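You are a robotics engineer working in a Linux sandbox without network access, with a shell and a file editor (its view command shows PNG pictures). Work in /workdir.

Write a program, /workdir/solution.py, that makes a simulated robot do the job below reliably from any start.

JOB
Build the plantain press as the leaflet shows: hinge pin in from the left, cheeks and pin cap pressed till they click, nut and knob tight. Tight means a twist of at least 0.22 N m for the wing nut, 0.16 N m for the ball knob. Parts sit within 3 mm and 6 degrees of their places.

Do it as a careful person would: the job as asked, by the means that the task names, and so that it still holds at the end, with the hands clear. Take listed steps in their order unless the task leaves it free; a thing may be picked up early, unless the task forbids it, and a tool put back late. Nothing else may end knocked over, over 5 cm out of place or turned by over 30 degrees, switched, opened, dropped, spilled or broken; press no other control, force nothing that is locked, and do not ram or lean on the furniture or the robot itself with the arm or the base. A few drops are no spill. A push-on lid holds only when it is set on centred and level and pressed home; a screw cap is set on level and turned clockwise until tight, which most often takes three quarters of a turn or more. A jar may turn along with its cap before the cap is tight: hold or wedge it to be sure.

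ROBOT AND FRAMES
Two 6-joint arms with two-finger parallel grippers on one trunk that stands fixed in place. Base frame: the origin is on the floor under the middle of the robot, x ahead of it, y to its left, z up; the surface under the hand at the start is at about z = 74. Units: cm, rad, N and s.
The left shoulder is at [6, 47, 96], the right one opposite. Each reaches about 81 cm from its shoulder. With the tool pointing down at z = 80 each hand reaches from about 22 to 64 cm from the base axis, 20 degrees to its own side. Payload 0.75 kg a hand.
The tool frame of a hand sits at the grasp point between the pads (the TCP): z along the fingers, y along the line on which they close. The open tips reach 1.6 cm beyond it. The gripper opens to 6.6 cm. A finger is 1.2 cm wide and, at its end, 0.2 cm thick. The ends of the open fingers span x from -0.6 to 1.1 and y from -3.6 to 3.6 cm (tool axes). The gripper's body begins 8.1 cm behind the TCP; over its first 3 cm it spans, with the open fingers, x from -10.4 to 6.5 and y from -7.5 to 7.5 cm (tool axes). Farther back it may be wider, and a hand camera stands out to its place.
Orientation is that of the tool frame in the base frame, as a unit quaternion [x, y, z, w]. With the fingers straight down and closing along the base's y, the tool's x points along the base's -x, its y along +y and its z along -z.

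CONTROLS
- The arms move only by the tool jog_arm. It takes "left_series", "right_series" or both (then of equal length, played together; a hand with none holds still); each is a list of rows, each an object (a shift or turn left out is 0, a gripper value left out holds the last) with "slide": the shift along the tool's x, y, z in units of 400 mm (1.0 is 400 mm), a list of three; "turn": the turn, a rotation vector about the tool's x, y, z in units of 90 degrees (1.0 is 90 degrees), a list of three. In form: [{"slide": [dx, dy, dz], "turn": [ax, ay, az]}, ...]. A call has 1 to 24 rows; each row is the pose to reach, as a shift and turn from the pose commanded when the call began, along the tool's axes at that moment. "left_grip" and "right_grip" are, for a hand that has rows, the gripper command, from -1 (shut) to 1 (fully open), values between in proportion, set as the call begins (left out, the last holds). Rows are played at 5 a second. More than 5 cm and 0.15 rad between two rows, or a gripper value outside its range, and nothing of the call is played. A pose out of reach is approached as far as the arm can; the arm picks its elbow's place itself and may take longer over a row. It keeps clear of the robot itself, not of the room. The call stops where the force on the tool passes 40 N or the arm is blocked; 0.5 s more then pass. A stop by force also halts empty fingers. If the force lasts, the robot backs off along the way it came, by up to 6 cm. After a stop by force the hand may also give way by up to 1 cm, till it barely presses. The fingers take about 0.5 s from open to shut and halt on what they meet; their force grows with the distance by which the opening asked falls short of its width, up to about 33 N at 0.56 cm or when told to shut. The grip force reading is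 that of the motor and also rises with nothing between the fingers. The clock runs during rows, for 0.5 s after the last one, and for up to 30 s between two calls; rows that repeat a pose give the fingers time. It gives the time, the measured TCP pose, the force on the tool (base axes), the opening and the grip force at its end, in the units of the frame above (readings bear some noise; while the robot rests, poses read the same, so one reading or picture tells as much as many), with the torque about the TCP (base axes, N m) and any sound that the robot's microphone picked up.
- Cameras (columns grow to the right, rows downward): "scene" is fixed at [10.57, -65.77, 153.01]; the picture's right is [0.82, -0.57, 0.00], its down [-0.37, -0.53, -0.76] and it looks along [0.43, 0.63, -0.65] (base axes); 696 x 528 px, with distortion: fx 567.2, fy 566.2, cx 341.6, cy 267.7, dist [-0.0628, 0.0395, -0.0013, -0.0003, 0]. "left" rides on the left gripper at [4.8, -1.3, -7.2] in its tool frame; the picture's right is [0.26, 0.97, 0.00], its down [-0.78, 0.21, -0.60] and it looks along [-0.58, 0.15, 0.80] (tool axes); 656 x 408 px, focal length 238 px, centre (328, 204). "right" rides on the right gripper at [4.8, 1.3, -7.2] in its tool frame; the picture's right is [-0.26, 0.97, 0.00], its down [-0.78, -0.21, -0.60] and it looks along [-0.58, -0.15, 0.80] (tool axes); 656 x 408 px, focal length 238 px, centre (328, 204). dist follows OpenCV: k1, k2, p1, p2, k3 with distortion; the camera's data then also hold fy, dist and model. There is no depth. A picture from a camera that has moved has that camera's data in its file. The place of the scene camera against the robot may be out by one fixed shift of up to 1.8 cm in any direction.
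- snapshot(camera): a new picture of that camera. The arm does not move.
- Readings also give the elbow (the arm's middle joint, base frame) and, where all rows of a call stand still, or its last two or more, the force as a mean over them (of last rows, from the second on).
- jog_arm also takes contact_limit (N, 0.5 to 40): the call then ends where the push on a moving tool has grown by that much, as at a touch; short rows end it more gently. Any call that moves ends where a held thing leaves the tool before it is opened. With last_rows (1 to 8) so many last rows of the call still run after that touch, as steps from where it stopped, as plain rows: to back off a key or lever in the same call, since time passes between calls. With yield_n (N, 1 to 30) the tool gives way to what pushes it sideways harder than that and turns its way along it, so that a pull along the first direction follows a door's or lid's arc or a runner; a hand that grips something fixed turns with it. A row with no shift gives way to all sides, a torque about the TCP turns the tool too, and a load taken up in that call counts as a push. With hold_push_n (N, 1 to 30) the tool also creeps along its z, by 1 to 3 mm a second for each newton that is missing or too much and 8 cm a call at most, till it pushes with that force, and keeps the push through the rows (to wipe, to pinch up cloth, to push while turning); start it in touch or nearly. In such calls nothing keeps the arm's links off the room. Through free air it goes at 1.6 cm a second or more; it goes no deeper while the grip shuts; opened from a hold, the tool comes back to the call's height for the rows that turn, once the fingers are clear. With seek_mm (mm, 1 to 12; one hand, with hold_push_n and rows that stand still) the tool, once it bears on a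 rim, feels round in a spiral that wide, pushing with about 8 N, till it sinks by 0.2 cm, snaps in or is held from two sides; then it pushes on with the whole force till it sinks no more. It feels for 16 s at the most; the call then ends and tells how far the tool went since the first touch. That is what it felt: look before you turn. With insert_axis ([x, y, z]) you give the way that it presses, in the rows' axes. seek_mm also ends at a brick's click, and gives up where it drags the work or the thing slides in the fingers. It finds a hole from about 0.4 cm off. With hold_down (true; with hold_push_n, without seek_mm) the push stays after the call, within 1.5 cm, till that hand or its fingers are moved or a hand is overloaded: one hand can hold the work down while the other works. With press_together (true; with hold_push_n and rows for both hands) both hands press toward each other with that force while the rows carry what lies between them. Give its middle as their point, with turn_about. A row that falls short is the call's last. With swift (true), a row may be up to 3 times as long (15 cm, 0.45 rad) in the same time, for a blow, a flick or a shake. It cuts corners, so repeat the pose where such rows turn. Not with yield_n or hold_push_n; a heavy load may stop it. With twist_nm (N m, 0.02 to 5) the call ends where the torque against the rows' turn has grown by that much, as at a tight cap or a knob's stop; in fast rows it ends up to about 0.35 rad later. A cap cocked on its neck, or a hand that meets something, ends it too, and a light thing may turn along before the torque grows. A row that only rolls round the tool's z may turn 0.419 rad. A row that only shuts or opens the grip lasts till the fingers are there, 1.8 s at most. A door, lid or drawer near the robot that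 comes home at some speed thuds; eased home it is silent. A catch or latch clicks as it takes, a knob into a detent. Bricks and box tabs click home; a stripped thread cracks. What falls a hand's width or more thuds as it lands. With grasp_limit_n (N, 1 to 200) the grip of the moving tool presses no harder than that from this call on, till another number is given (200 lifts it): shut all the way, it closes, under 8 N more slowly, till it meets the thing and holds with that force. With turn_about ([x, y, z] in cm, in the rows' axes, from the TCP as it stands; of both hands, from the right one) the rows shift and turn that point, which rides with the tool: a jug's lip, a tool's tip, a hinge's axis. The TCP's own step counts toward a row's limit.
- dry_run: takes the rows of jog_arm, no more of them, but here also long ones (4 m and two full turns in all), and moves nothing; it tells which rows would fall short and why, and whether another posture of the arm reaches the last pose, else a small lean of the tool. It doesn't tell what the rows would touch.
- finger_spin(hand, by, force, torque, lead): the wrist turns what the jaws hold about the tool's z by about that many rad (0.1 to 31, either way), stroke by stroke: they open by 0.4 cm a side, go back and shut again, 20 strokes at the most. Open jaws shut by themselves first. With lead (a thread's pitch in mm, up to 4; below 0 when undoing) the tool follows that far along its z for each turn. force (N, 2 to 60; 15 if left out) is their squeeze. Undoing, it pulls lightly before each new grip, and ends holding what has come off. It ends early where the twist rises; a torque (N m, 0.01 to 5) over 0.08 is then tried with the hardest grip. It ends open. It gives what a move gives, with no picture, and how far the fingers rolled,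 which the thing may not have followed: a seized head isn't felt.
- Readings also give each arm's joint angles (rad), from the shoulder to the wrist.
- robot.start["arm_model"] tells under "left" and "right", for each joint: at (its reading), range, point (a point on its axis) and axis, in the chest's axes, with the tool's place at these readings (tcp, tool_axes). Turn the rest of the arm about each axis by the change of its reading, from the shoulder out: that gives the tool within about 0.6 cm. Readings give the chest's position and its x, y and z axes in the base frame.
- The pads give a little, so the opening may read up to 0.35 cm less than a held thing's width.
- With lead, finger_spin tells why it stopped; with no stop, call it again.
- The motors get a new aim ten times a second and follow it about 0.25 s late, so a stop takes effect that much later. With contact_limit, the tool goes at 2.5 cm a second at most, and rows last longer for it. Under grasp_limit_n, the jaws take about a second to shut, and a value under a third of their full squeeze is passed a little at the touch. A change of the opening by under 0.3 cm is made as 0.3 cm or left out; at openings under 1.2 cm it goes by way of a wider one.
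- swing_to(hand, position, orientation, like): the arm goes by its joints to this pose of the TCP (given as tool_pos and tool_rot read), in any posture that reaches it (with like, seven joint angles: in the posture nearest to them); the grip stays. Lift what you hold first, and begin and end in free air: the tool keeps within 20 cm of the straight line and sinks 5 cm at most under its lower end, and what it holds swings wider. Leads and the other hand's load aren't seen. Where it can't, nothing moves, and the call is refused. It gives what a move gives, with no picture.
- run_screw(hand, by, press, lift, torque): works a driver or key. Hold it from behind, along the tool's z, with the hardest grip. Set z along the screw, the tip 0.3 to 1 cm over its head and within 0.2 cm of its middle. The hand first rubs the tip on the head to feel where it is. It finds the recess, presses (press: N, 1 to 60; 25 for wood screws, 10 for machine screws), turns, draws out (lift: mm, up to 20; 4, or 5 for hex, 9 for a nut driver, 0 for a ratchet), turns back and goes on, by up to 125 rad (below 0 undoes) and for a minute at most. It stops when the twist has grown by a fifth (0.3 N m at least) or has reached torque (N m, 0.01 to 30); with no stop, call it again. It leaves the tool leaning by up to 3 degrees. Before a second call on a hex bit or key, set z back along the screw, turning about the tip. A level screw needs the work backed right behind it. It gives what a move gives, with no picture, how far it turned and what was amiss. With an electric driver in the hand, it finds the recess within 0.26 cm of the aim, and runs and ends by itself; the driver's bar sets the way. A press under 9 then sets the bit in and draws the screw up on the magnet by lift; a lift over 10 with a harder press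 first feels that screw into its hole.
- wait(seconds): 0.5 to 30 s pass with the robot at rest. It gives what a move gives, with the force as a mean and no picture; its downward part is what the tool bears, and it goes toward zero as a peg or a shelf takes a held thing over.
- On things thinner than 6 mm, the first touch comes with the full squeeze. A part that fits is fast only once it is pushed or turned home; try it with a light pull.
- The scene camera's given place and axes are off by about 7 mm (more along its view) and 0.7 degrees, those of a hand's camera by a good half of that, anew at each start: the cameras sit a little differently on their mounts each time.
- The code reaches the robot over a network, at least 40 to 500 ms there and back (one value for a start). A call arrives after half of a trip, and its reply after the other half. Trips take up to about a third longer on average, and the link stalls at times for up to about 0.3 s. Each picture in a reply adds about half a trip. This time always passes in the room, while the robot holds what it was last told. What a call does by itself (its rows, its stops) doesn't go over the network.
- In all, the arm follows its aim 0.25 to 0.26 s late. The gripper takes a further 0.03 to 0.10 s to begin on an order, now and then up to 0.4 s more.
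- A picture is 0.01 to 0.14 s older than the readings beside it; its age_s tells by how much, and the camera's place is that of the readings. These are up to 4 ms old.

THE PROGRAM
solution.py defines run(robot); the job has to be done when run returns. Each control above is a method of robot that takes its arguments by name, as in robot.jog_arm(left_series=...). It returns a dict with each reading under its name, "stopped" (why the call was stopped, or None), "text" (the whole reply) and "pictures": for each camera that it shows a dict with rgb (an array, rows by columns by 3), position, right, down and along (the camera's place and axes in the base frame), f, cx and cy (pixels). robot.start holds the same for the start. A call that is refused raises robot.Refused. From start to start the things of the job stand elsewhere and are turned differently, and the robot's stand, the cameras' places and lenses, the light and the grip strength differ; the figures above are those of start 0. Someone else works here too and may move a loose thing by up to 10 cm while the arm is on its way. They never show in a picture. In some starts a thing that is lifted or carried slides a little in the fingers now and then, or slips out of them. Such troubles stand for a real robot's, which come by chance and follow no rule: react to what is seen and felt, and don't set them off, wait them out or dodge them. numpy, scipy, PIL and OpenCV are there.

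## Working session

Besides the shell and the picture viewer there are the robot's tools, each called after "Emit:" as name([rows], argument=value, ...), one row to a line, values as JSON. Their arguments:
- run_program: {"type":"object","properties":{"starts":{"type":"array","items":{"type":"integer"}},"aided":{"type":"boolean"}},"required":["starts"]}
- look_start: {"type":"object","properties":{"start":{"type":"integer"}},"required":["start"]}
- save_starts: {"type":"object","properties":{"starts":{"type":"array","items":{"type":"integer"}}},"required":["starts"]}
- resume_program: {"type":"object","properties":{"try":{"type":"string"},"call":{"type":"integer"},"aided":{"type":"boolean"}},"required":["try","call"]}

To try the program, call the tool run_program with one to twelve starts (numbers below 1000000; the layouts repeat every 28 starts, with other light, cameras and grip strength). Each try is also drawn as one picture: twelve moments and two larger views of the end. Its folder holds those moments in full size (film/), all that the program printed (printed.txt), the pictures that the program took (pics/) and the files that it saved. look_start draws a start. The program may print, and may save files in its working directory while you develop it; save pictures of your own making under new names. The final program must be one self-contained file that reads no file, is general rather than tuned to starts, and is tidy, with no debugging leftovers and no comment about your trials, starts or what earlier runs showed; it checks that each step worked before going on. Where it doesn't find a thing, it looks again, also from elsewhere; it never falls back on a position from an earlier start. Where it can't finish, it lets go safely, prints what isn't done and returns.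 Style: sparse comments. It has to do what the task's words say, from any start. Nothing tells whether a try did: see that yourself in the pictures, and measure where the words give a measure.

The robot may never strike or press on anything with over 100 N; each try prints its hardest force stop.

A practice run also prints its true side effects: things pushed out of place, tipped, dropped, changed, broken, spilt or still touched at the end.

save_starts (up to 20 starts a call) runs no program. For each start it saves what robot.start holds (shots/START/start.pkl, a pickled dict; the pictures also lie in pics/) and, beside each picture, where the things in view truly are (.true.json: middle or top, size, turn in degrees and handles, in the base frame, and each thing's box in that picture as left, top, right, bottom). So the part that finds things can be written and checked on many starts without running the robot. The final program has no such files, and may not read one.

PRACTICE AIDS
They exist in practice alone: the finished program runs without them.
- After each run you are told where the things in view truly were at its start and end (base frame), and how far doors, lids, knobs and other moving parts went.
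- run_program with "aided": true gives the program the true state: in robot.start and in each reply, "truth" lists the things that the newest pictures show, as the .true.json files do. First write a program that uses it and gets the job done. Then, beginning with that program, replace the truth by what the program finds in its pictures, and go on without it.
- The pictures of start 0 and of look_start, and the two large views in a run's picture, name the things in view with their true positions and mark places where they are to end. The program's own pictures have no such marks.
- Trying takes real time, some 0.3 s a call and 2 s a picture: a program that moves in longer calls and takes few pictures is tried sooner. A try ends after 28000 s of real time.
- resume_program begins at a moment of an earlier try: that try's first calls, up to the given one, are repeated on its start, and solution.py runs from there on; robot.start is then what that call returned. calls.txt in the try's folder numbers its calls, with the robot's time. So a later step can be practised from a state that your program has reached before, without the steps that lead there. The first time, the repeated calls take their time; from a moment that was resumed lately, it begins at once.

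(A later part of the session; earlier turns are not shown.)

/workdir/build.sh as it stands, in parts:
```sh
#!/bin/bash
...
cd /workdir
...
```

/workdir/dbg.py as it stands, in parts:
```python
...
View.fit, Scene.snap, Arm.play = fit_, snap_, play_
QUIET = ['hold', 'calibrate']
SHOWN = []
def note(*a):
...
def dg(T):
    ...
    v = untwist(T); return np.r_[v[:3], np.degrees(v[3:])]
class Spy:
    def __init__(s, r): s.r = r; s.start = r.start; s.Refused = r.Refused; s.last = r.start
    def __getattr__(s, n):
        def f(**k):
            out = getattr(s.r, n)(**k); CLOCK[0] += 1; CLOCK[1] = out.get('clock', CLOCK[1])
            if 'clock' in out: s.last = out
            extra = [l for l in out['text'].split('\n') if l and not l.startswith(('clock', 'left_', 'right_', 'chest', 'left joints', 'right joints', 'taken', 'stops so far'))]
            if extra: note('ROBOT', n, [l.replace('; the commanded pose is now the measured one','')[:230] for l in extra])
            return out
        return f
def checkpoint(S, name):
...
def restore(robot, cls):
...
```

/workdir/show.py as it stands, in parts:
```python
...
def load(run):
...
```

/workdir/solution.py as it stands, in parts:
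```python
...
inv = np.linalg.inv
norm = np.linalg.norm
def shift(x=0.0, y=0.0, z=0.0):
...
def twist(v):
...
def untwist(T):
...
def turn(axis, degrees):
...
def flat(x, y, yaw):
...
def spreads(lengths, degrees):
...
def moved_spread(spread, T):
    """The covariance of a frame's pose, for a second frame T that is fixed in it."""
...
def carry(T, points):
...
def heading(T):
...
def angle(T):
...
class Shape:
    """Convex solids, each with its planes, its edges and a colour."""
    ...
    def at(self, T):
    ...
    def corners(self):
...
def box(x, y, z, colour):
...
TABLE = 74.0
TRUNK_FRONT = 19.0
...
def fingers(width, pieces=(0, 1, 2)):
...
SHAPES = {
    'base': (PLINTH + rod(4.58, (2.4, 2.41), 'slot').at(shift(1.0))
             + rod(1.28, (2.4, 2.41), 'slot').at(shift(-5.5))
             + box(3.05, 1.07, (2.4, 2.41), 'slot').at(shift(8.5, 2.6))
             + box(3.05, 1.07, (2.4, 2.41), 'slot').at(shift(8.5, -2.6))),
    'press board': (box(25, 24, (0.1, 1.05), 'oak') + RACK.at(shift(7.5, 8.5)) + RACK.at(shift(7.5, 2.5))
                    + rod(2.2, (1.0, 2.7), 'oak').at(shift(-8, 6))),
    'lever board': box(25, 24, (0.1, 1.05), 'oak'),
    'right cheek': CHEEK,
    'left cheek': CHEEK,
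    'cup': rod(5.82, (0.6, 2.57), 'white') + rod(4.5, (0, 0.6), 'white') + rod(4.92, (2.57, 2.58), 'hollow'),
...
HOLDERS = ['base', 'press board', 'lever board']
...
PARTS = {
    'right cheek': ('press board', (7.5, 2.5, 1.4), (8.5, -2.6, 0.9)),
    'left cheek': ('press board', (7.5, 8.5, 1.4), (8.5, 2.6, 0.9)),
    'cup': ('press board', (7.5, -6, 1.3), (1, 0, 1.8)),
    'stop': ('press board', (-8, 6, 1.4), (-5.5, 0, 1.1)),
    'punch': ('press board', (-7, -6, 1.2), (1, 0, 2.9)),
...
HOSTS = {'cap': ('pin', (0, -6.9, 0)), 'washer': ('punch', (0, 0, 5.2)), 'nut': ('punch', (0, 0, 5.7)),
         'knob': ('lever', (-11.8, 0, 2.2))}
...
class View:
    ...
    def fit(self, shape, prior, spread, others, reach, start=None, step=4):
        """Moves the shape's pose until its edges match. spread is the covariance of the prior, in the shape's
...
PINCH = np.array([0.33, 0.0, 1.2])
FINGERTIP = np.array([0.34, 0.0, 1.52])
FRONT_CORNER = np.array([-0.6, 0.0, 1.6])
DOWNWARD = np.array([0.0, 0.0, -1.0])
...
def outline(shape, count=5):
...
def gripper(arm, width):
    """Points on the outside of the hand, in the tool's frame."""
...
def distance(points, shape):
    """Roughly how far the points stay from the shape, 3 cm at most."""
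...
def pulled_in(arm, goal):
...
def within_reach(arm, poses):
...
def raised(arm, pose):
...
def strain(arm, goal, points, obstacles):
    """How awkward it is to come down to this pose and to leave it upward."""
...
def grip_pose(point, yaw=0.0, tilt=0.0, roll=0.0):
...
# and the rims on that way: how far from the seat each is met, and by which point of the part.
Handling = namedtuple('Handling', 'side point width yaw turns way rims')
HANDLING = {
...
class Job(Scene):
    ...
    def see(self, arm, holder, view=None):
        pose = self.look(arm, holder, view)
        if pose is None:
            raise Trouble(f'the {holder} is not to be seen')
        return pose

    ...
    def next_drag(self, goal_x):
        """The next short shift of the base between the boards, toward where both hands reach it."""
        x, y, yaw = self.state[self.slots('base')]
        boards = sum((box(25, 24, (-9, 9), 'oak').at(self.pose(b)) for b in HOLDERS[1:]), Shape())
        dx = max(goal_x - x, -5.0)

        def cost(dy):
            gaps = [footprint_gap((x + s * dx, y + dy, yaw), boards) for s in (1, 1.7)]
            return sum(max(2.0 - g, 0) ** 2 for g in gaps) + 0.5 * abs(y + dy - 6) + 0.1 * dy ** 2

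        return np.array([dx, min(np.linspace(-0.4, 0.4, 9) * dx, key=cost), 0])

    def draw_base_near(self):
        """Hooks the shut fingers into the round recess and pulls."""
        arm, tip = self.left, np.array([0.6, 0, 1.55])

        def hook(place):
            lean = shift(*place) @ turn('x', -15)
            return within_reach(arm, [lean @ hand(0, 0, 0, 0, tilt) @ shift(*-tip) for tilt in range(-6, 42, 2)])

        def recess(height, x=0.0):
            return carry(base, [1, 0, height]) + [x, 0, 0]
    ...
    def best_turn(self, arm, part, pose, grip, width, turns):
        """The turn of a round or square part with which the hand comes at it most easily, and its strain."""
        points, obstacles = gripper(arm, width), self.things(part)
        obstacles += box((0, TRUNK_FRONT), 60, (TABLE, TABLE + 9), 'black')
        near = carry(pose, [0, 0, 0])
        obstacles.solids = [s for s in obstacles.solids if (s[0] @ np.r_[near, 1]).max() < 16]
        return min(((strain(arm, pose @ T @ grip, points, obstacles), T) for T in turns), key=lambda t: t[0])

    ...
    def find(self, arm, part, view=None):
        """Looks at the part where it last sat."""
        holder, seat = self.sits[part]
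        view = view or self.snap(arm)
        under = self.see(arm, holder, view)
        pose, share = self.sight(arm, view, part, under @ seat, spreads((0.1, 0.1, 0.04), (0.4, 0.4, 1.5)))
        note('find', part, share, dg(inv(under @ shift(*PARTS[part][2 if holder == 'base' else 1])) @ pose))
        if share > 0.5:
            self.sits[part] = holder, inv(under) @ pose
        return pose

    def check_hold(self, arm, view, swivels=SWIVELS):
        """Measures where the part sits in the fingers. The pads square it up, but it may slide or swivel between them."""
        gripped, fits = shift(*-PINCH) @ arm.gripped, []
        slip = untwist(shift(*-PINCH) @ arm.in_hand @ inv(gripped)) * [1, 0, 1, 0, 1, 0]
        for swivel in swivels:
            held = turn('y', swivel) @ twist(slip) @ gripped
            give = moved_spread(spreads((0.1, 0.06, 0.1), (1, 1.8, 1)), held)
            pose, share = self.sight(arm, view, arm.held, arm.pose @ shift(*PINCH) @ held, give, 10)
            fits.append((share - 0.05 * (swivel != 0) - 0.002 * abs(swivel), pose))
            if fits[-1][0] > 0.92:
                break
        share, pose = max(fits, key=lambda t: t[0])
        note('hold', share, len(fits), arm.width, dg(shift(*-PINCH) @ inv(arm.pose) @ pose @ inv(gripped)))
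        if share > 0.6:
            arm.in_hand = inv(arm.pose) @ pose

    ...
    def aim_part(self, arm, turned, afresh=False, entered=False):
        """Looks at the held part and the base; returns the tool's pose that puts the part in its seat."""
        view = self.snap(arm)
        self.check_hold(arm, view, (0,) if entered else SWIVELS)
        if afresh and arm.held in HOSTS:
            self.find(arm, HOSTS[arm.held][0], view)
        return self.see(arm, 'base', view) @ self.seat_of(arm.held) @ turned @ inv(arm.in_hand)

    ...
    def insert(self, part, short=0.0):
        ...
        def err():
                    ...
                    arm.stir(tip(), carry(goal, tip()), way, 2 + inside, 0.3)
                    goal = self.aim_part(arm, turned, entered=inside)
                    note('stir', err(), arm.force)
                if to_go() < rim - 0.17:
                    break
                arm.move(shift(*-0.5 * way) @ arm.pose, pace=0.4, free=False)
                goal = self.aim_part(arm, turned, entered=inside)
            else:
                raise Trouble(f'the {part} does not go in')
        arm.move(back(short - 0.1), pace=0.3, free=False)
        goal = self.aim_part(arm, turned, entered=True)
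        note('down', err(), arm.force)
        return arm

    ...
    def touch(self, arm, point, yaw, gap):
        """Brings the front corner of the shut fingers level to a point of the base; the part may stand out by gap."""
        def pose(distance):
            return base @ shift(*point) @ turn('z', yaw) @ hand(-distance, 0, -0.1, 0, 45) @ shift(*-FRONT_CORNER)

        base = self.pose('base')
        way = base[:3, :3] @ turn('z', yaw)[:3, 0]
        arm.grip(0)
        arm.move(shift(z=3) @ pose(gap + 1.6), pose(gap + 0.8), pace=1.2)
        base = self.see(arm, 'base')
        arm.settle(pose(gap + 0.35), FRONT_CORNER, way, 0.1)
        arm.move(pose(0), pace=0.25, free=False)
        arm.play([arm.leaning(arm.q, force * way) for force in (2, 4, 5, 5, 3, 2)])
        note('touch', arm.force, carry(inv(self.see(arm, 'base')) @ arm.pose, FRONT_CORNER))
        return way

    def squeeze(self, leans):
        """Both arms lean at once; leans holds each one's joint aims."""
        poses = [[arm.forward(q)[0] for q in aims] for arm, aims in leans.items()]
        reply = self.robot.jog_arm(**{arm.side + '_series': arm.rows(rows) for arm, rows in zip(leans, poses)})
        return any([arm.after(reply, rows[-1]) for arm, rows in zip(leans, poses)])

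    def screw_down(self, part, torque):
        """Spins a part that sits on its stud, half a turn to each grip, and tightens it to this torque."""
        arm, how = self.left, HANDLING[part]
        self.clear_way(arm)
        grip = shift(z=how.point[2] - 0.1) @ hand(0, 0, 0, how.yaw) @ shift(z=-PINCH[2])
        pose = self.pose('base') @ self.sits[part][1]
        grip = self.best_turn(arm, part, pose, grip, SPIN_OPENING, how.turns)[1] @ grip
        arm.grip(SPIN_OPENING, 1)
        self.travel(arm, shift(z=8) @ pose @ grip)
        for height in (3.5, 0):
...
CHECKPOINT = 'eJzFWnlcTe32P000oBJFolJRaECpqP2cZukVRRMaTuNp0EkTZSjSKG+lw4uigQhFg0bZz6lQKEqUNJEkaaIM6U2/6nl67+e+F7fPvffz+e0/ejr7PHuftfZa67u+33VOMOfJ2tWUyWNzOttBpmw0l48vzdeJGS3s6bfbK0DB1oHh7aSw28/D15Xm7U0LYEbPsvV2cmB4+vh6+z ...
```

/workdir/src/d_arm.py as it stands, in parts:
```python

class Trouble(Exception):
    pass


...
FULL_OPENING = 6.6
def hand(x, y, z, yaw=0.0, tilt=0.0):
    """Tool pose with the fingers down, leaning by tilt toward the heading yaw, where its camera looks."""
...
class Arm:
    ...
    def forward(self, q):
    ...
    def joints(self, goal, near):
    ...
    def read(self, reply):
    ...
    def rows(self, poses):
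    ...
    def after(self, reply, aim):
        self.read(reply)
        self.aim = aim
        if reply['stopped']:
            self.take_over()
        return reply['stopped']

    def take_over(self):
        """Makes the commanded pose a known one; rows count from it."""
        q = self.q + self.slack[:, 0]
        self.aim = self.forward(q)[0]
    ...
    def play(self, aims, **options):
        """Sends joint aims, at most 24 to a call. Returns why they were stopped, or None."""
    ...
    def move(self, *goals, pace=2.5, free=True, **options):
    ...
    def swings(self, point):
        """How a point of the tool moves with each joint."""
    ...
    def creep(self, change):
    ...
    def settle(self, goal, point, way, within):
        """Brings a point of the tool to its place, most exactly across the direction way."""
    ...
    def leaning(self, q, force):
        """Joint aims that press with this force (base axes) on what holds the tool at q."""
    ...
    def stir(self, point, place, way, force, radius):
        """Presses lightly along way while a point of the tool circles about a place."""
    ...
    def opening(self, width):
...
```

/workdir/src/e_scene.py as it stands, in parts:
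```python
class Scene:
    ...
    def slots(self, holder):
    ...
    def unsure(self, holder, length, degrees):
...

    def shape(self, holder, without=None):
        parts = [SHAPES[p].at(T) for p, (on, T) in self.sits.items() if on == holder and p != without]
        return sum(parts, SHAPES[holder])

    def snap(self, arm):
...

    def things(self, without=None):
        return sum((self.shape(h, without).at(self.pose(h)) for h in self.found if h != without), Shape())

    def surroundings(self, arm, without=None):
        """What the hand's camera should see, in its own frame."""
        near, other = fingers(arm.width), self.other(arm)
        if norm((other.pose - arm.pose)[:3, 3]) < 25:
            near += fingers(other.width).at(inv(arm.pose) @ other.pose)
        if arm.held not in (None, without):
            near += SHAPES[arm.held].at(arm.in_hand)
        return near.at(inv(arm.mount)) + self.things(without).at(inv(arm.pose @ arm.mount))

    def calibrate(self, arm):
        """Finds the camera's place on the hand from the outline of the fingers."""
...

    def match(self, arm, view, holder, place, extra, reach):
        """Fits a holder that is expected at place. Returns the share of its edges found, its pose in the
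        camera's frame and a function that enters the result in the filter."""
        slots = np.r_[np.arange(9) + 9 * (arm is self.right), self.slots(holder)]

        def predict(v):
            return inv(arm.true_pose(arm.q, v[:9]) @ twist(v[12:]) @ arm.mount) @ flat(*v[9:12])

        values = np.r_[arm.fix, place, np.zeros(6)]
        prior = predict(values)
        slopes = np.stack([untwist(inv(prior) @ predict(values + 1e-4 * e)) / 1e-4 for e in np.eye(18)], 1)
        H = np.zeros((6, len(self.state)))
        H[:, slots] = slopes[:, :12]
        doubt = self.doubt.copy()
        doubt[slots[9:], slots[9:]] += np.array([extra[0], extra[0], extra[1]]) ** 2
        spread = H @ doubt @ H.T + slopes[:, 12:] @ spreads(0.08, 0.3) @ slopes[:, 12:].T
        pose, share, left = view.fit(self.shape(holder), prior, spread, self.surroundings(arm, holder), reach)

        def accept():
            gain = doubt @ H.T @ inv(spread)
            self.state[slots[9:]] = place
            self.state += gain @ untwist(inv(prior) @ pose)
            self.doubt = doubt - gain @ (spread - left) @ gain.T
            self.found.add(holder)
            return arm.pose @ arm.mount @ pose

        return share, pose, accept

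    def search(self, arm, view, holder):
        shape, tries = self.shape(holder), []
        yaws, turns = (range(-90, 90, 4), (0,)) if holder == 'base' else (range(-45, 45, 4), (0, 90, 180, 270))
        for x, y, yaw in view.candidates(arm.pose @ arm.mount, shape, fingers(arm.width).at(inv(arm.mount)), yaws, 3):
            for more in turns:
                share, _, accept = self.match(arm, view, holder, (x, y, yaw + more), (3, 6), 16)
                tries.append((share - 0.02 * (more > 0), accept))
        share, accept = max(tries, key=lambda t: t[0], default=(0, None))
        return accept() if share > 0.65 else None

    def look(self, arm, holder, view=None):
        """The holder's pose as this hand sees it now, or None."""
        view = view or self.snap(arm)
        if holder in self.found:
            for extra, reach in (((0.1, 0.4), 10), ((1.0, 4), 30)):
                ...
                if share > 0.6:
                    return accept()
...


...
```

```bash
cd /workdir; cp -r src /tmp/src_046; python3 - <<'P'
s=open('src/e_scene.py').read()
s=s.replace("""    def shape(self, holder, without=None):
        parts = [SHAPES[p].at(T) for p, (on, T) in self.sits.items() if on == holder and p != without]
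        return sum(parts, SHAPES[holder])
""","""    def load(self, holder):
        return [part for part, (on, _) in self.sits.items() if on == holder]

    def shape(self, holder, without=()):
        parts = [SHAPES[part].at(self.sits[part][1]) for part in self.load(holder) if part not in without]
        return sum(parts, Shape() if holder in without else SHAPES[holder])
""")
s=s.replace("""    def things(self, without=None):
        return sum((self.shape(h, without).at(self.pose(h)) for h in self.found if h != without), Shape())

    def surroundings(self, arm, without=None):""","""    def things(self, without=()):
        return sum((self.shape(h, without).at(self.pose(h)) for h in self.found), Shape())

    def surroundings(self, arm, without=()):""")
s=s.replace("if arm.held not in (None, without):","if arm.held and arm.held not in without:")
s=s.replace("def match(self, arm, view, holder, place, extra, reach):","def match(self, arm, view, holder, place, extra, reach, loose=()):")
s=s.replace("""        pose, share, left = view.fit(self.shape(holder), prior, spread, self.surroundings(arm, holder), reach)
""","""        others = self.surroundings(arm, [thing for thing in [holder] + self.load(holder) if thing not in loose])
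        pose, share, left = view.fit(self.shape(holder, loose), prior, spread, others, reach)
""")
i=s.index("    def look(self")
s=s[:i]+'''    def look(self, arm, holder, view=None, loose=()):
        """The holder's pose as this hand sees it now, or None. Loose parts on it don't count."""
        view, doubtful = view or self.snap(arm), None
        if holder in self.found:
            for extra, reach in (((0.1, 0.4), 10), ((1.0, 4), 30)):
                share, _, accept = self.match(arm, view, holder, self.state[self.slots(holder)].copy(), extra, reach, loose)
                note('look', holder, share)
                if share > 0.6:
                    return accept()
                if share > 0.4 and not doubtful:
                    doubtful = accept
        accept = self.search(arm, view, holder) or doubtful
        return accept and accept()

    def sight(self, arm, view, part, prior, spread, reach=8):
        """Fits one part near the pose prior. Returns its pose and the share of its edges found."""
        camera = arm.pose @ arm.mount
        pose, share, _ = view.fit(SHAPES[part], inv(camera) @ prior, spread, self.surroundings(arm, [part]), reach, step=2)
        return camera @ pose, share
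'''
s=s.replace("        return accept() if share > 0.65 else None","        note('search', holder, share)\n        return accept if share > 0.65 else None")
open('src/e_scene.py','w').write(s)

s=open('src/d_arm.py').read()
s=s.replace("""class Trouble(Exception):
    pass
""","""class Trouble(Exception):
    pass
""")
s=s.replace("""            self.take_over()
        return reply['stopped']
""","""            self.take_over()
        if self.held and self.width < 0.4:
            part, self.held = self.held, None
            raise Trouble(f'the {part} has left the fingers')
        return reply['stopped']
""")
open('src/d_arm.py','w').write(s)
P
cat > src/g_job.py <<'E'


def spins(axis, angles):
    return [turn(axis, a) for a in angles]


AS_IS, ROUND = [np.eye(4)], spins('z', range(-100, 101, 20))
SWIVELS = (0, 5, -5, 11, -11, 19, -19)
FOOT, PIN_END = (0, 0, 0), (0, -7.9, 0)
PITCH, SPIN_OPENING = 0.125, 5.6
LEVER_REST = shift(-10.2, 4.8, 2.45) @ turn('z', 90)
ON_LEVER = ('lever', 'punch', 'washer', 'nut', 'knob')
# Part: hand, point to pinch, width there, heading of the hand, turns that leave it alike, the way it goes in,
# how far from its seat it is let go, and the rims on that way: how far from the seat each is met, and by which point.
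Handling = namedtuple('Handling', 'side point width yaw turns way short rims')
HANDLING = {
    'right cheek': Handling('left', (0, 0, 5.0), 1.4, 0, AS_IS, DOWNWARD, 0.2, [(1.5, FOOT)]),
    'left cheek': Handling('left', (0, 0, 5.0), 1.4, 0, AS_IS, DOWNWARD, 0.2, [(1.5, FOOT)]),
    'cup': Handling('left', (0, 0, 1.5), 5.8, 0, ROUND, DOWNWARD, 0, [(0.6, FOOT)]),
    'stop': Handling('left', (0, 0, 2.9), 2.2, 0, ROUND, DOWNWARD, 0, [(1.3, FOOT)]),
    'punch': Handling('left', (0, 0, 3.75), 1.2, 0, spins('z', (0, -90)), DOWNWARD, 0, [(1.4, FOOT)]),
    'lever': Handling('left', (-0.3, 0, 0.8), 3.6, 0, AS_IS, DOWNWARD, 0, [(4.3, FOOT), (3.0, (7.5, 0, 0)), (1.8, FOOT)]),
    'pin': Handling('left', (0, 0.8, -0.1), 1.8, -90, spins('y', range(-30, 31, 10)), (0, -1, 0), 0.3,
                    [(7.9, PIN_END), (6.4, FOOT), (2.7, FOOT)]),
    'cap': Handling('right', (0, -0.9, 0.17), 2.0, 90, spins('y', range(-30, 31, 10)), (0, 1, 0), 0.4, [(1.1, FOOT)]),
    'washer': Handling('right', (0, 0, 0.25), 2.7, 0, ROUND, DOWNWARD, 0.7, [(2.0, FOOT)]),
    'nut': Handling('right', (0, 0, 0.85), 1.7, 90, spins('z', (0, 180)), DOWNWARD, 0.9, [(1.5, FOOT)]),
    'knob': Handling('right', (0, 0, 2.75), 3.7, 0, ROUND, DOWNWARD, 0.9, [(1.6, FOOT)]),
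}
VIEWPOINTS = [(50, 27, 100, 15, 5), (42, 14, 102, 10, 10), (54, 38, 100, 0, 10), (34, 24, 100, 30, -10)]


def footprint_gap(place, others):
    base = np.c_[outline(box(24, 12, (0.5, 0.6), 'green'), 13)[:, :2], np.full(13 * 12, 0.5)]
    return distance(carry(flat(*place), base), others)


class Job(Scene):
    def park(self, arm):
        s = 1 if arm is self.left else -1
        arm.move(raised(arm, arm.pose), hand(34, 38 * s, 98, -15 * s))

    def clear_way(self, arm):
        other = self.other(arm)
        if abs(other.pose[1, 3]) < 33 and not other.busy:
            self.park(other)

    def travel(self, arm, goal):
        if norm((goal - arm.pose)[:2, 3]) < 4 and angle(inv(goal) @ arm.pose) < 15:
            arm.move(goal)
        else:
            arm.move(raised(arm, arm.pose), raised(arm, goal), goal)

    def see(self, arm, holder, view=None, loose=()):
        pose = self.look(arm, holder, view, loose)
        if pose is None:
            raise Trouble(f'the {holder} is not to be seen')
        return pose

    def hunt(self, arm, holder):
        s = 1 if arm is self.left else -1
        for x, y, z, yaw, tilt in VIEWPOINTS:
            self.travel(arm, hand(x, s * y, z, -s * yaw, tilt))
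            if self.look(arm, holder) is not None:
                note(holder, self.state[self.slots(holder)])
                return
        raise Trouble(f'the {holder} is nowhere to be seen')

    def survey(self):
        for arm, s in ((self.right, -1), (self.left, 1)):
            arm.take_over()
            arm.move(hand(40, s * 30, 98, -s * 10, -5))
            self.calibrate(arm)
            arm.grip(FULL_OPENING, 1)
        self.hunt(self.right, 'lever board')
        self.park(self.right)
        self.hunt(self.left, 'press board')
        self.hunt(self.left, 'base')

    def next_drag(self, goal_x):
        """The next short shift of the base between the boards, toward where both hands reach it."""
        x, y, yaw = self.state[self.slots('base')]
        boards = sum((box(25, 24, (-9, 9), 'oak').at(self.pose(b)) for b in HOLDERS[1:]), Shape())
        dx = max(goal_x - x, -5.0)

        def cost(dy):
            gaps = [footprint_gap((x + s * dx, y + dy, yaw), boards) for s in (1, 1.7)]
            return sum(max(2.0 - g, 0) ** 2 for g in gaps) + 0.5 * abs(y + dy - 6) + 0.1 * dy ** 2

        return np.array([dx, min(np.linspace(-0.4, 0.4, 9) * dx, key=cost), 0])

    def draw_base_near(self):
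        """Hooks the shut fingers into the round recess and pulls."""
        arm, tip = self.left, np.array([0.6, 0, 1.55])

        def hook(place):
            lean = shift(*place) @ turn('x', -15)
            return within_reach(arm, [lean @ hand(0, 0, 0, 0, tilt) @ shift(*-tip) for tilt in range(-6, 42, 2)])

        def recess(height, x=0.0):
            return carry(base, [1, 0, height]) + [x, 0, 0]

        base = self.pose('base')
        goal_x = TRUNK_FRONT + 5.5 - carry(turn('z', heading(base)), SHAPES['base'].corners())[:, 0].min()
        arm.grip(0)
        self.travel(arm, pulled_in(arm, hook(recess(12))))
        for height in (5.5, 3.2, 1.3):
            base = self.see(arm, 'base')
            arm.move(hook(recess(height, -0.9)), pace=0.8, free=height > 3)
        for _ in range(30):
            base = self.see(arm, 'base')
            step = self.next_drag(goal_x)
            note('drag', dg(base)[[0, 1, 5]], step, carry(inv(base) @ arm.pose, tip))
            if step[0] > -1.0 or carry(inv(base) @ arm.pose, tip)[2] > 2.4:
                break
            along = step / norm(step)
            free, wall, end = (arm.joints(hook(recess(1.35) + s), arm.q) for s in (0.6 * along, 1.5 * along, 1.7 * along + step))
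            pull = along * min(17, 6.2 / norm(arm.forward(wall)[1][:3] @ (arm.leaning(wall, along) - arm.leaning(wall, 0 * along))))
            stroke = [(0, 0.4), (0, 0.8)] + [(s, 1) for s in np.linspace(0, 1, 15)] + [(1, 1), (1, 0.6), (0.9, 0.2)]
            arm.play([arm.leaning(free, 4 * DOWNWARD)] * 3
                     + [arm.leaning(wall + s * (end - wall), k * pull + DOWNWARD) for s, k in stroke])
            self.state[self.slots('base')[:2]] = (carry(arm.pose, tip) - 1.3 * along - base[:3, 0])[:2]
            self.unsure('base', 0.7, 2)
        arm.move(shift(x=0.6) @ arm.pose, shift(0.6, 0, 10) @ arm.pose, pace=1.5, free=False)
        if self.see(arm, 'base')[0, 3] > goal_x + 2:
            raise Trouble('the base has not come near')
        note('base', self.state[self.slots('base')])

    def seat_of(self, part):
        if part in HOSTS:
            host, point = HOSTS[part]
            return shift(*carry(self.sits[host][1], point))
        return shift(*PARTS[part][2])

    def place_of(self, part):
        return self.pose('base') @ self.seat_of(part)

    def best_turn(self, arm, part, pose, grip, width, turns):
        """The turn of a round or square part with which the hand comes at it most easily, and its strain."""
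        points, obstacles = gripper(arm, width), self.things([part])
        obstacles += box((0, TRUNK_FRONT), 60, (TABLE, TABLE + 9), 'black')
        near = carry(pose, [0, 0, 0])
        obstacles.solids = [s for s in obstacles.solids if (s[0] @ np.r_[near, 1]).max() < 16]
        return min(((strain(arm, pose @ T @ grip, points, obstacles), T) for T in turns), key=lambda t: t[0])

    def plan_grip(self, arm, part, pose, place):
        how, options = HANDLING[part], []
        for tilt in range(0 if how.way is DOWNWARD else 16, 45, 4):
            grip = grip_pose(how.point, how.yaw, tilt)
            first, T = self.best_turn(arm, part, pose, grip, min(how.width + 1.6, FULL_OPENING), how.turns)
            second, _ = self.best_turn(arm, part, place, grip, how.width + 0.8, ROUND if part == 'nut' else how.turns)
            options.append((first + second + (tilt / 30) ** 2, T @ grip, tilt, first, second))
        best = min(options, key=lambda t: t[0])
        note('grip', part, *best[2:])
        return best[1]

    def find(self, arm, part, view=None):
        """Looks at the part where it last sat."""
        holder, seat = self.sits[part]
        view = view or self.snap(arm)
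        riders = [p for p in self.load(holder) if p == part or part == 'lever' and 'pin' in self.load('base') and p in ON_LEVER]
        under = self.see(arm, holder, view, riders)
        pose, share = self.sight(arm, view, part, under @ seat, spreads((0.1, 0.1, 0.04), (0.4, 0.4, 1.5)))
        if share < 0.8:
            turns = spins('z', range(-90, 90, 20)) if (part, holder) == ('nut', 'base') else AS_IS
            others = [self.sight(arm, view, part, under @ seat @ T, spreads(0.4, (3, 3, 6)), 20) for T in turns]
            pose, share = max([(pose, share)] + [(T, s - 0.12) for T, s in others], key=lambda t: t[1])
        note('find', part, share, dg(inv(under @ shift(*PARTS[part][2 if holder == 'base' else 1])) @ pose))
        if share > 0.45:
            for p in riders:
                self.sits[p] = holder, inv(under) @ pose @ inv(seat) @ self.sits[p][1]
        return pose

    def check_hold(self, arm, view, swivels=SWIVELS):
        """Measures where the part sits in the fingers. The pads square it up, but it may slide or swivel between them."""
        gripped, fits = shift(*-PINCH) @ arm.gripped, []
        slip = untwist(shift(*-PINCH) @ arm.in_hand @ inv(gripped)) * [1, 0, 1, 0, 1, 0]
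        for swivel in swivels:
            held = turn('y', swivel) @ twist(slip) @ gripped
            give = moved_spread(spreads((0.1, 0.06, 0.1), (1, 1.8, 1)), held)
            pose, share = self.sight(arm, view, arm.held, arm.pose @ shift(*PINCH) @ held, give, 10)
            fits.append((share - 0.05 * (swivel != 0) - 0.002 * abs(swivel), pose))
            if fits[-1][0] > 0.92:
                break
        share, pose = max(fits, key=lambda t: t[0])
        note('hold', share, len(fits), arm.width, dg(shift(*-PINCH) @ inv(arm.pose) @ pose @ inv(gripped)))
        if share > 0.6:
            arm.in_hand = inv(arm.pose) @ pose

    def pick(self, arm, part, place):
        how = HANDLING[part]
        self.clear_way(arm)
        holder, seat = self.sits[part]
        pose = self.pose(holder) @ seat
        grip = self.plan_grip(arm, part, pose, place)
        top = SHAPES[part].corners()[:, 2].max() - how.point[2] + 1.0
        arm.grip(min(how.width + 1.6, FULL_OPENING), 1)
        self.travel(arm, pulled_in(arm, shift(z=top + 4) @ pose @ grip))
        arm.move(pulled_in(arm, shift(z=top + 0.4) @ self.find(arm, part) @ grip), pace=1.2)
        pose = self.find(arm, part)
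        arm.move(pulled_in(arm, shift(z=top) @ pose @ grip), pose @ grip, pace=0.8)
        arm.settle(pose @ grip, PINCH, DOWNWARD, 0.09)
        note('at grip', dg(inv(pose @ grip) @ arm.pose))
        arm.grip(0, 5)
        note('width', arm.width)
        if abs(arm.width - how.width + 0.1) > 0.45:
            arm.grip(min(how.width + 1.6, FULL_OPENING))
            raise Trouble(f'the fingers have missed the {part}')
        arm.held, arm.in_hand, arm.gripped = part, inv(arm.pose) @ pose, inv(grip)
        del self.sits[part]
        arm.move(shift(z=1.0) @ arm.pose, shift(z=2.5) @ arm.pose, pulled_in(arm, shift(z=6) @ arm.pose), pace=0.7, free=False)
        self.check_hold(arm, self.snap(arm))

    def aim_part(self, arm, turned, afresh=False, entered=False):
        """Looks at the held part and the base; returns the tool's pose that puts the part in its seat."""
        view = self.snap(arm)
        self.check_hold(arm, view, (0,) if entered else SWIVELS)
        if afresh and arm.held in HOSTS:
            self.find(arm, HOSTS[arm.held][0], view)
        return self.see(arm, 'base', view) @ self.seat_of(arm.held) @ turned @ inv(arm.in_hand)

    def pass_lever(self):
        """The right hand lays the lever across the base, where the left one reaches it."""
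        arm = self.right
        self.pick(arm, 'lever', self.pose('base') @ LEVER_REST)
        self.travel(arm, pulled_in(arm, shift(z=9) @ self.pose('base') @ LEVER_REST @ inv(arm.in_hand)))
        for height in (4.5, 1.0, -0.1):
            view = self.snap(arm)
            self.check_hold(arm, view)
            self.look(arm, 'base', view)
            arm.move(shift(z=height) @ self.pose('base') @ LEVER_REST @ inv(arm.in_hand), pace=0.7, free=height > 0)
        self.let_go(arm)

    def insert(self, arm, part):
        """Carries the held part over and feeds it in."""
        how = HANDLING[part]
        _, turned = self.best_turn(arm, part, self.place_of(part), inv(arm.in_hand), how.width + 0.8,
                                   ROUND if part == 'nut' else how.turns)
        way, upright = self.pose('base')[:3, :3] @ how.way, how.way is DOWNWARD

        def back(distance):
            return shift(*-distance * way) @ goal

        def tip():
            return carry(arm.in_hand, point)

        def to_go():
            return (carry(goal, tip()) - carry(arm.pose, tip())) @ way

        goal, first = self.place_of(part) @ turned @ inv(arm.in_hand), how.rims[0][0]
        self.travel(arm, pulled_in(arm, shift(z=2) @ back(first + 2.5)))
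        goal = self.aim_part(arm, turned, True)
        arm.move(back(first + 1.5), pace=0.8)
        goal = self.aim_part(arm, turned, True)
        for rim, point in how.rims:
            inside = rim < first
            for attempt in range(8):
                # Downward, the shoulder alone makes the last move, for joints that stick don't keep in step.
                slant = arm.swings(tip())[:, 1] if upright else way
                stroke, slant = np.eye(6)[1] / (slant @ way), slant / (slant @ way)
                arm.move(shift(*-0.25 * slant) @ back(rim + 0.05), pace=0.4, free=not (inside or attempt))
                goal = self.aim_part(arm, turned, entered=inside)
                arm.settle(shift(*-0.25 * slant) @ back(rim), tip(), slant, 0.05 if upright else 0.08)
                note('over', rim, err(arm, goal, point))
                if upright:
                    arm.creep(stroke * (to_go() - rim + 0.45))
                else:
                    arm.move(back(rim - 0.5), pace=0.2, free=False)
                goal = self.aim_part(arm, turned, entered=inside)
                note('probe', err(arm, goal, point), arm.force)
                if to_go() > rim - 0.17:
                    arm.stir(tip(), carry(goal, tip()), way, 2 + inside, 0.3)
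                    goal = self.aim_part(arm, turned, entered=inside)
                    note('stir', err(arm, goal, point), arm.force)
                if to_go() < rim - 0.17:
                    break
                arm.move(shift(*-0.5 * way) @ arm.pose, pace=0.4, free=False)
                goal = self.aim_part(arm, turned, entered=inside)
            else:
                arm.move(back(first + 1.5), pace=0.5, free=False)
                raise Trouble(f'the {part} does not go in')
        arm.move(back(how.short - 0.1), pace=0.3, free=False)
        goal = self.aim_part(arm, turned, entered=True)
        note('down', err(arm, goal, point), arm.force)

    def let_go(self, arm):
        part, pose = arm.held, arm.pose @ arm.in_hand
        arm.held, self.sits[part] = None, ('base', inv(self.pose('base')) @ pose)
        arm.grip(min(arm.width + 1.0, FULL_OPENING))
        if part == 'washer':
            self.sits[part] = 'base', self.seat_of(part)
        clear = carry(pose, SHAPES[part].corners())[:, 2].max() - carry(arm.pose, FINGERTIP)[2]
        arm.move(pulled_in(arm, shift(z=clear + 1.5) @ arm.pose), pace=0.8)
        self.find(arm, part)

    def seated(self, part):
        """Notes that a part is home; the punch and the lever have some play there."""
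        seat, sits = self.seat_of(part), self.sits[part][1]
        if part in ON_LEVER:
            seat = shift(*sits[:2, 3], seat[2, 3]) @ turn('z', heading(sits))
        self.sits[part] = 'base', seat

    def mount(self, part):
        how = HANDLING[part]
        arm = getattr(self, how.side)
        if part == 'lever' and self.sits.get(part, ('base',))[0] != 'base':
            self.pass_lever()
        if arm.held != part:
            self.pick(arm, part, self.place_of(part))
        checkpoint(self, 'got ' + part)
        self.insert(arm, part)
        self.let_go(arm)
        miss = (self.sits[part][1] - self.seat_of(part))[:3, 3]
        if -miss @ how.way > how.short + 0.45 or norm(np.cross(miss, how.way)) > 0.45:
            raise Trouble(f'the {part} is not in its place')
        if part not in ('pin', 'cap', 'nut', 'knob'):
            self.seated(part)

    def press_cheek(self, part):
        arm = self.left
        arm.grip(0)
        top = self.see(arm, 'base') @ self.seat_of(part) @ shift(z=8.0)
        top = within_reach(arm, [top @ hand(0, 0, 0, 0, tilt) @ shift(*-FINGERTIP) for tilt in range(0, 40, 2)])
        arm.move(shift(z=0.5) @ top, pace=0.5)
        arm.settle(shift(z=0.5) @ top, FINGERTIP, DOWNWARD, 0.1)
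        arm.move(top, pace=0.2, free=False)
        q = arm.q
        for force in range(16, 70, 8):
            if 'snap' in arm.heard or arm.play([arm.leaning(q, k * force * DOWNWARD) for k in (0.8, 0.9, 1, 1)]):
                break
            note('press', force, arm.force, dg(inv(top) @ arm.pose))
        arm.move(shift(z=2) @ top, pace=1.0)
        if 'snap' not in arm.heard:
            raise Trouble(f'the {part} has not clicked')

    def touch(self, arm, point, yaw, gap):
        """Brings the front corner of the shut fingers level to a point of the base; the part may stand out by gap."""
        def pose(distance):
            return base @ shift(*point) @ turn('z', yaw) @ hand(-distance, 0, -0.1, 0, 45) @ shift(*-FRONT_CORNER)

        base = self.pose('base')
        way = base[:3, :3] @ turn('z', yaw)[:3, 0]
        arm.grip(0)
        arm.move(shift(z=3) @ pose(gap + 1.6), pose(gap + 0.8), pace=1.2)
        base = self.see(arm, 'base')
        arm.settle(pose(gap + 0.35), FRONT_CORNER, way, 0.1)
        arm.move(pose(0), pace=0.25, free=False)
        arm.play([arm.leaning(arm.q, force * way) for force in (2, 4, 5, 5, 3, 2)])
        corner = carry(inv(self.see(arm, 'base')) @ arm.pose, FRONT_CORNER)
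        note('touch', arm.force, corner)
        return way

    def squeeze(self, leans):
        """Both arms lean at once; leans holds each one's joint aims."""
        poses = [[arm.forward(q)[0] for q in aims] for arm, aims in leans.items()]
        reply = self.robot.jog_arm(**{arm.side + '_series': arm.rows(rows) for arm, rows in zip(leans, poses)})
        return any([arm.after(reply, rows[-1]) for arm, rows in zip(leans, poses)])

    def hold_pin(self):
        self.touch(self.left, (8.5, 4.5, 7.0), -90, 0.5)
        self.left.busy = True
        self.seated('pin')

    def press_cap(self):
        """One hand bears on the pin's head, the other on the cap."""
        left, right = self.left, self.right
        way = self.touch(right, (8.5, -5.55, 7.0), 90, 0.3)
        sides = [(left, left.q, -way), (right, right.q, way)]
        for force in range(14, 44, 4):
            pulse = np.maximum(force - np.array([30, 20, 10, 0, 0, 10, 20, 30, 40]), 2)
            if 'snap' in right.heard or self.squeeze({arm: [arm.leaning(q, f * w) for f in pulse] for arm, q, w in sides}):
                break
            note('squeeze', force, *[(a.forward(a.q)[0] - a.forward(q)[0])[:3, 3] for a, q, _ in sides])
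        for arm, _, w in sides[::-1]:
            arm.move(shift(*-1.5 * w) @ arm.pose, shift(*-2 * w) @ shift(z=4) @ arm.pose, pace=1.0, free=False)
        left.busy = False
        if 'snap' not in right.heard:
            raise Trouble('the cap has not clicked')
        self.seated('cap')

    def screw_down(self, part, torque):
        """Spins a part that sits on its stud, half a turn to each grip, and tightens it to this torque."""
        arm, how = self.left, HANDLING[part]
        self.clear_way(arm)
        grip = shift(z=how.point[2] - 0.1) @ hand(0, 0, 0, how.yaw) @ shift(z=-PINCH[2])
        pose = self.pose('base') @ self.sits[part][1]
        grip = self.best_turn(arm, part, pose, grip, SPIN_OPENING, how.turns)[1] @ grip
        arm.grip(SPIN_OPENING, 1)
        self.travel(arm, shift(z=8) @ pose @ grip)
        for height in (3.5, 0):
            pose, sits = self.find(arm, part), self.sits[part][1]
            above = max((sits - self.seat_of(part))[2, 3], 0)
            seat = pose @ inv(sits) @ shift(*sits[:3, 3] + above * DOWNWARD) @ turn('z', heading(sits))
            arm.move(shift(z=above + height) @ seat @ grip, pace=0.8)
        arm.settle(shift(z=above) @ seat @ grip, (0, 0, PINCH[2]), DOWNWARD, 0.09)
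        note('above', above, dg(inv(seat @ grip) @ arm.pose))
        lowest = arm.joints(seat @ grip, arm.q)
        rise = arm.joints(shift(z=1) @ seat @ grip, lowest) - lowest
        lead, turned, drags, step, excess = 0.6 * np.eye(6)[1] * arm.slack[1, 1], 0, [0.1], 60, 0

        def roll(degrees, wait, **options):
            wanted = lowest + rise * max(above - PITCH * turned / 360, 0)
            arm.roll(np.r_[(wanted + arm.slack[:, 0] + lead)[:5], arm.q[5]], degrees, wait, **options)
            return wanted - arm.q

        arm.grip(0)
        while turned < 360 * (above / PITCH + 3) and excess < torque:
            if arm.q[5] < (-1.4 if step == 60 else -2.6):
                lead = np.clip(lead + 0.6 * roll(-180, 2, **arm.opening(SPIN_OPENING)), -arm.slack[:, 1], arm.slack[:, 1])
                note('back', turned, (arm.pose - seat @ grip)[2, 3] - max(above - PITCH * turned / 360, 0), carry(inv(seat) @ arm.pose, (0, 0, 1.2))[:2], np.array(drags[-3:]))
                roll(0, 3, **arm.opening(0))
            before = arm.q[5]
            roll(step, 1, twist_nm=0.15)
            turned += np.degrees(before - arm.q[5])
            excess = arm.moment[2] - np.median(drags)
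            if excess > 0.1:
                note('tighten', turned, step, arm.moment[2], excess, arm.width, np.degrees(arm.q[5]))
                step = np.clip(70 * (torque - excess), 5, 15)
            else:
                step = min(2 * step, 60)
                drags.append(arm.moment[2])
        checkpoint(self, 'spun ' + part)
        arm.play([arm.q + arm.slack[:, 0]] * 2)
        self.sits[part] = 'base', self.seat_of(part) @ turn('z', heading(inv(self.pose('base')) @ arm.pose @ inv(grip)))
        arm.grip(SPIN_OPENING)
        arm.move(shift(z=4.5) @ arm.pose, pace=1.2)
        self.find_lever()
        self.find(arm, part)
        if excess < torque or (self.sits[part][1] - self.seat_of(part))[2, 3] > 0.25:
            raise Trouble(f'the {part} is not tight')
        self.seated(part)

    def find_lever(self):
        """Looks along the lever from over its free end; returns how far that end is off the middle."""
        arm = self.left
        self.travel(arm, self.pose('base') @ hand(-9, 0, 19, 0, 0))
        self.find(arm, 'lever')
        return (self.seat_of('knob') - shift(*PARTS['knob'][2]))[1, 3]

    def straighten_lever(self):
        """Tightening swings the lever aside within its play; fingers that shut about the knob's place bring it back."""
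        arm = self.left
        grip = shift(*PARTS['knob'][2]) @ hand(0, 0, 2.7) @ shift(*-PINCH)
        arm.grip(FULL_OPENING, 1)
        for _ in range(4):
            aside = self.find_lever()
            note('aside', aside)
            if abs(aside) < 0.15:
                return
            arm.move(shift(z=3) @ self.pose('base') @ grip, pace=1.2)
            goal = self.see(arm, 'base', None, ON_LEVER) @ grip
            arm.move(goal, pace=0.8)
            arm.settle(goal, PINCH, DOWNWARD, 0.05)
            arm.grip(3.4, 5)
            arm.grip(FULL_OPENING)
            arm.move(shift(z=4) @ goal, pace=1.2)
            back = shift(8.5) @ turn('z', np.degrees(aside / 19.3)) @ shift(-8.5)
            self.sits.update({part: ('base', back @ self.sits[part][1]) for part in ON_LEVER})
        raise Trouble('the lever stays askew')

    def steps(self):
        yield 'survey', self.survey
        yield 'base', self.draw_base_near
        for part in PARTS:
            self.left.heard = self.right.heard = ''
            yield part, lambda: self.mount(part)
            if 'cheek' in part:
                yield part + ' pressed', lambda: self.press_cheek(part)
            elif part == 'pin':
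                yield 'pin home', self.hold_pin
            elif part == 'cap':
                yield 'cap pressed', self.press_cap
            elif part in ('nut', 'knob'):
                yield part + ' tight', lambda: self.screw_down(part, 0.36 if part == 'nut' else 0.28)
        yield 'lever straight', self.straighten_lever
        yield 'hands clear', lambda: (self.park(self.left), self.park(self.right))
E
python3 - <<'P'
s=open('/workdir/dbg.py').read()
s=s.replace("QUIET = ['hold', 'calibrate']","QUIET = ['hold', 'calibrate', 'look', 'back', 'at grip', 'width', 'drag', 'press', 'down', 'over', 'checkpoint', 'grip', 'probe', 'find', 'above', 'squeeze', 'stir', 'tighten', 'touch', 'search']")
s=s.replace("class Spy:","""def err(arm, goal, point):
    return dg(inv(goal @ arm.in_hand @ shift(*point)) @ arm.pose @ arm.in_hand @ shift(*point))
class Spy:""")
open('/workdir/dbg.py','w').write(s)
P
cat > m5.py <<'E'
def main(robot):
    if CHECKPOINT: S=restore(robot,Job);skip=FROM
    else: S=Job(robot);skip=None
    for name,step in S.steps():
        if name==skip: skip=None
        if skip: continue
        step();checkpoint(S,name);note('DONE',name)
E
cat >> build.sh <<'E'
[ -n "$4" ] && echo "FROM = '$4'" >> solution.py; true
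E
./build.sh m5.py 046 nut knob
```

```text
046_start0 call 506
```

```bash
cd /workdir; cat > m4.py <<'E'
def main(robot):
    S=restore(robot,Job);skip=FROM
    note(S.find_lever());S.find(S.left,'nut');S.seated('nut')
    for name,step in S.steps():
        if name==skip: skip=None
        if skip: continue
        step();checkpoint(S,name);note('DONE',name)
E
./build.sh m4.py 046 nut knob
```

```text
046_start0 call 506
```

Emit:
resume_program(try="046_start0", call=506)

```text
start 0: the program ran to its end; ended at 1143 s after 126 calls; force stops 0; side effects: none; picture: runs/047_start0/film.png
truly, at the start (base frame, cm): press base middle [58.1, 11.1, 75.2], turned -87.0 degrees; lever stop middle [44.3, 41.8, 77.7], turned -89.0 degrees; cup mould middle [60.1, 30.2, 76.6], turned -89.0 degrees; punch middle [45.6, 29.9, 78.8], turned -89.0 degrees; press lever middle [48.5, -17.2, 78.1], turned -92.0 degrees; hinge pin middle [51.8, 38.9, 76.8], turned 1.0 degrees; thick washer middle [41.1, -8.4, 76.3], turned -92.0 degrees; hinge cheek middle [59.8, 44.7, 79.4], turned -89.0 degrees; hinge cheek middle [59.9, 38.7, 79.4], turned -89.0 degrees; pin cap middle [41.3, -1.9, 76.2], turned -2.0 degrees; wing nut middle [49.3, -3.7, 76.3], turned -92.0 degrees; ball knob middle [56.7, -5.4, 77.7], turned -92.0 degrees; press board middle [52.5, 36.0, 75.4], turned -89.0 degrees; lever board middle [49.1, -9.7, 75.4], turned -92.0 degrees
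truly, at the end (base frame, cm): press base middle [37.1, 10.7, 75.2], turned -89.0 degrees; lever stop middle [31.6, 10.6, 77.5], turned -149.0 degrees; cup mould middle [38.1, 10.8, 77.1], turned -109.0 degrees; punch middle [38.2, 10.7, 80.6], turned 175.0 degrees; press lever middle [36.1, 10.7, 81.8], turned -89.0 degrees; hinge pin middle [45.6, 10.8, 80.9], turned -179.0 degrees; thick washer middle [38.2, 10.8, 82.3], turned -91.0 degrees; hinge cheek middle [45.6, 13.4, 79.0], turned -90.0 degrees; hinge cheek middle [45.6, 8.2, 79.0], turned -89.0 degrees; pin cap middle [45.7, 6.5, 80.9], turned 1.0 degrees; wing nut middle [38.2, 10.7, 83.6], turned 167.0 degrees; ball knob middle [26.4, 10.5, 84.6], turned -47.0 degrees; press board middle [52.2, 36.0, 75.4], turned -88.0 degrees; lever board middle [49.0, -9.7, 75.4], turned -92.0 degrees
[508 910s v0] 0.45
[539 966s v10] DONE knob
[549 990s v12] ROBOT jog_arm ['stopped in row 4 (left hand): the torque grew by the amount asked']
[617 1116s v14] DONE knob tight
[620 1120s v15] aside 0.75
[630 1136s v17] aside -0.02
[630 1136s v17] DONE lever straight
[632 1143s v17] DONE hands clear
```

```bash
cd /workdir; cat runs/047*/notes.txt | cut -c1-200
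```

```text
[508 910s v0] look base 0.95
[508 910s v0] find lever 0.93 [ 0.04  0.13 -0.01 -0.22 -0.16 -1.49]
[508 910s v0] 0.45
[509 910s v1] look base 0.95
[509 910s v1] find nut 0.84 [ 0.06  0.16 -0.07  0.   -0.07 73.41]
[510 915s v1] grip knob 28 0.05 0.02
[514 924s v2] look lever board 0.97
[514 924s v2] find knob 0.79 [ 0.   -0.03  0.02 -0.05  0.05  0.04]
[516 926s v3] look lever board 0.99
[516 926s v3] find knob 0.79 [-0.06 -0.11  0.08 -0.13  0.04 -0.46]
[519 933s v3] at grip [-0.08  0.03 -0.11 -0.31  0.09  0.31]
[520 935s v3] width 3.54
[522 938s v4] hold 0.84 7 3.54 [ 0.13  0.   -0.03  0.39 -0.11 -0.13]
[522 938s v4] checkpoint got knob
[525 946s v5] hold 0.87 7 3.54 [ 0.15  0.01 -0.06  0.03 -0.8   0.03]
[525 946s v5] look base 0.8
[525 946s v5] find lever 0.97 [ 0.04  0.24 -0.06  0.2  -0.2  -1.83]
[525 946s v5] look base 0.89
[527 949s v6] hold 0.86 7 3.54 [ 0.15  0.02 -0.06 -0.07 -0.97  0.07]
[527 949s v6] look base 0.96
[527 949s v6] find lever 0.95 [ 0.05  0.27 -0.12  0.59 -0.34 -1.97]
[527 949s v6] look base 0.86
[529 952s v7] hold 0.89 7 3.54 [ 0.15  0.01 -0.07  0.24 -0.8  -0.04]
[529 952s v7] look base 0.85
[532 958s v7] over 1.6 [ 0.06  0.05  1.88 -0.21  0.03 -0.02]
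[534 959s v8] hold 0.93 1 3.54 [ 0.16  0.01 -0.07  0.    0.3   0.07]
[534 959s v8] look base 0.86
[534 959s v8] probe [-0.17 -0.12  1.09 -1.34  1.85  0.17] [-2.  -6.8 -0.9]
[536 962s v9] hold 0.96 1 3.54 [ 0.16  0.01 -0.06  0.17 -0.4   0.01]
[536 962s v9] look base 0.83
[536 962s v9] down [-0.12 -0.1   0.82  0.35 -0.75  0.61] [ 1.2  2.6 -0.5]
[539 966s v10] look base 0.82
[539 966s v10] find knob 0.99 [ 0.01  0.54  0.71  0.23 -0.16 40.32]
[539 966s v10] checkpoint knob
[539 966s v10] DONE knob
[544 980s v11] look base 0.93
[544 980s v11] find knob 1.0 [ 0.05  0.73  0.71  0.09 -0.07 40.3 ]
[546 983s v12] look base 0.93
[546 983s v12] find knob 0.99 [ 0.04  0.74  0.74  0.09 -0.06 40.28]
[547 986s v12] above 0.93 [ 0.03  0.03 -0.87 -0.09  0.11 -0.05]
[549 990s v12] ROBOT jog_arm ['stopped in row 4 (left hand): the torque grew by the amount asked']
[552 995s v12] back 105.77 0.03 [-0.22 -0.05] [0.1  0.04 0.13]
[557 1004s v12] back 283.0 0.01 [-0.12  0.  ] [0.18 0.12 0.1 ]
[562 1013s v12] back 460.82 -0.01 [-0.03  0.02] [0.08 0.02 0.09]
[567 1023s v12] back 638.71 0.03 [-0.09 -0.04] [0.07 0.1  0.07]
[572 1032s v12] back 816.9 0.01 [-0.01 -0.05] [0.11 0.13 0.08]
[577 1041s v12] back 995.07 -0.03 [0.02 0.03] [0.06 0.08 0.07]
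[582 1051s v12] back 1173.64 -0.03 [0.09 0.1 ] [0.11 0.16 0.16]
[587 1060s v12] back 1351.47 0.0 [-0.   0.1] [0.17 0.06 0.15]
[592 1070s v12] back 1530.01 0.03 [-0.05 -0.04] [0.11 0.11 0.06]
[597 1079s v12] back 1707.75 0.04 [-0.03 -0.05] [0.08 0.09 0.08]
[602 1088s v12] back 1885.75 -0.01 [-0.07 -0.07] [0.1  0.13 0.1 ]
[607 1097s v12] back 2064.0 -0.06 [ 0.06 -0.01] [0.13 0.08 0.06]
[610 1103s v12] tighten 2182.32 60 0.48 0.38 3.54 -28.39
[610 1103s v12] checkpoint spun knob
[616 1116s v13] look base 0.93
[616 1116s v13] find lever 0.97 [ 0.01  0.3  -0.09  0.8  -0.37 -2.37]
[617 1116s v14] look base 0.97
[617 1116s v14] find knob 1.0 [-0.02  0.81 -0.14  0.16 -0.08  9.92]
[617 1116s v14] checkpoint knob tight
[617 1116s v14] DONE knob tight
[620 1120s v15] look base 0.95
[620 1120s v15] find lever 0.98 [ 0.    0.29 -0.07  1.06 -0.35 -2.43]
[620 1120s v15] aside 0.75
[622 1123s v16] look base 0.93
[630 1136s v17] look base 0.95
[630 1136s v17] find lever 0.93 [ 0.06  0.03 -0.06  1.05 -0.34  0.09]
[630 1136s v17] aside -0.02
[630 1136s v17] checkpoint lever straight
[630 1136s v17] DONE lever straight
[632 1143s v17] checkpoint hands clear
[632 1143s v17] DONE hands clear
```

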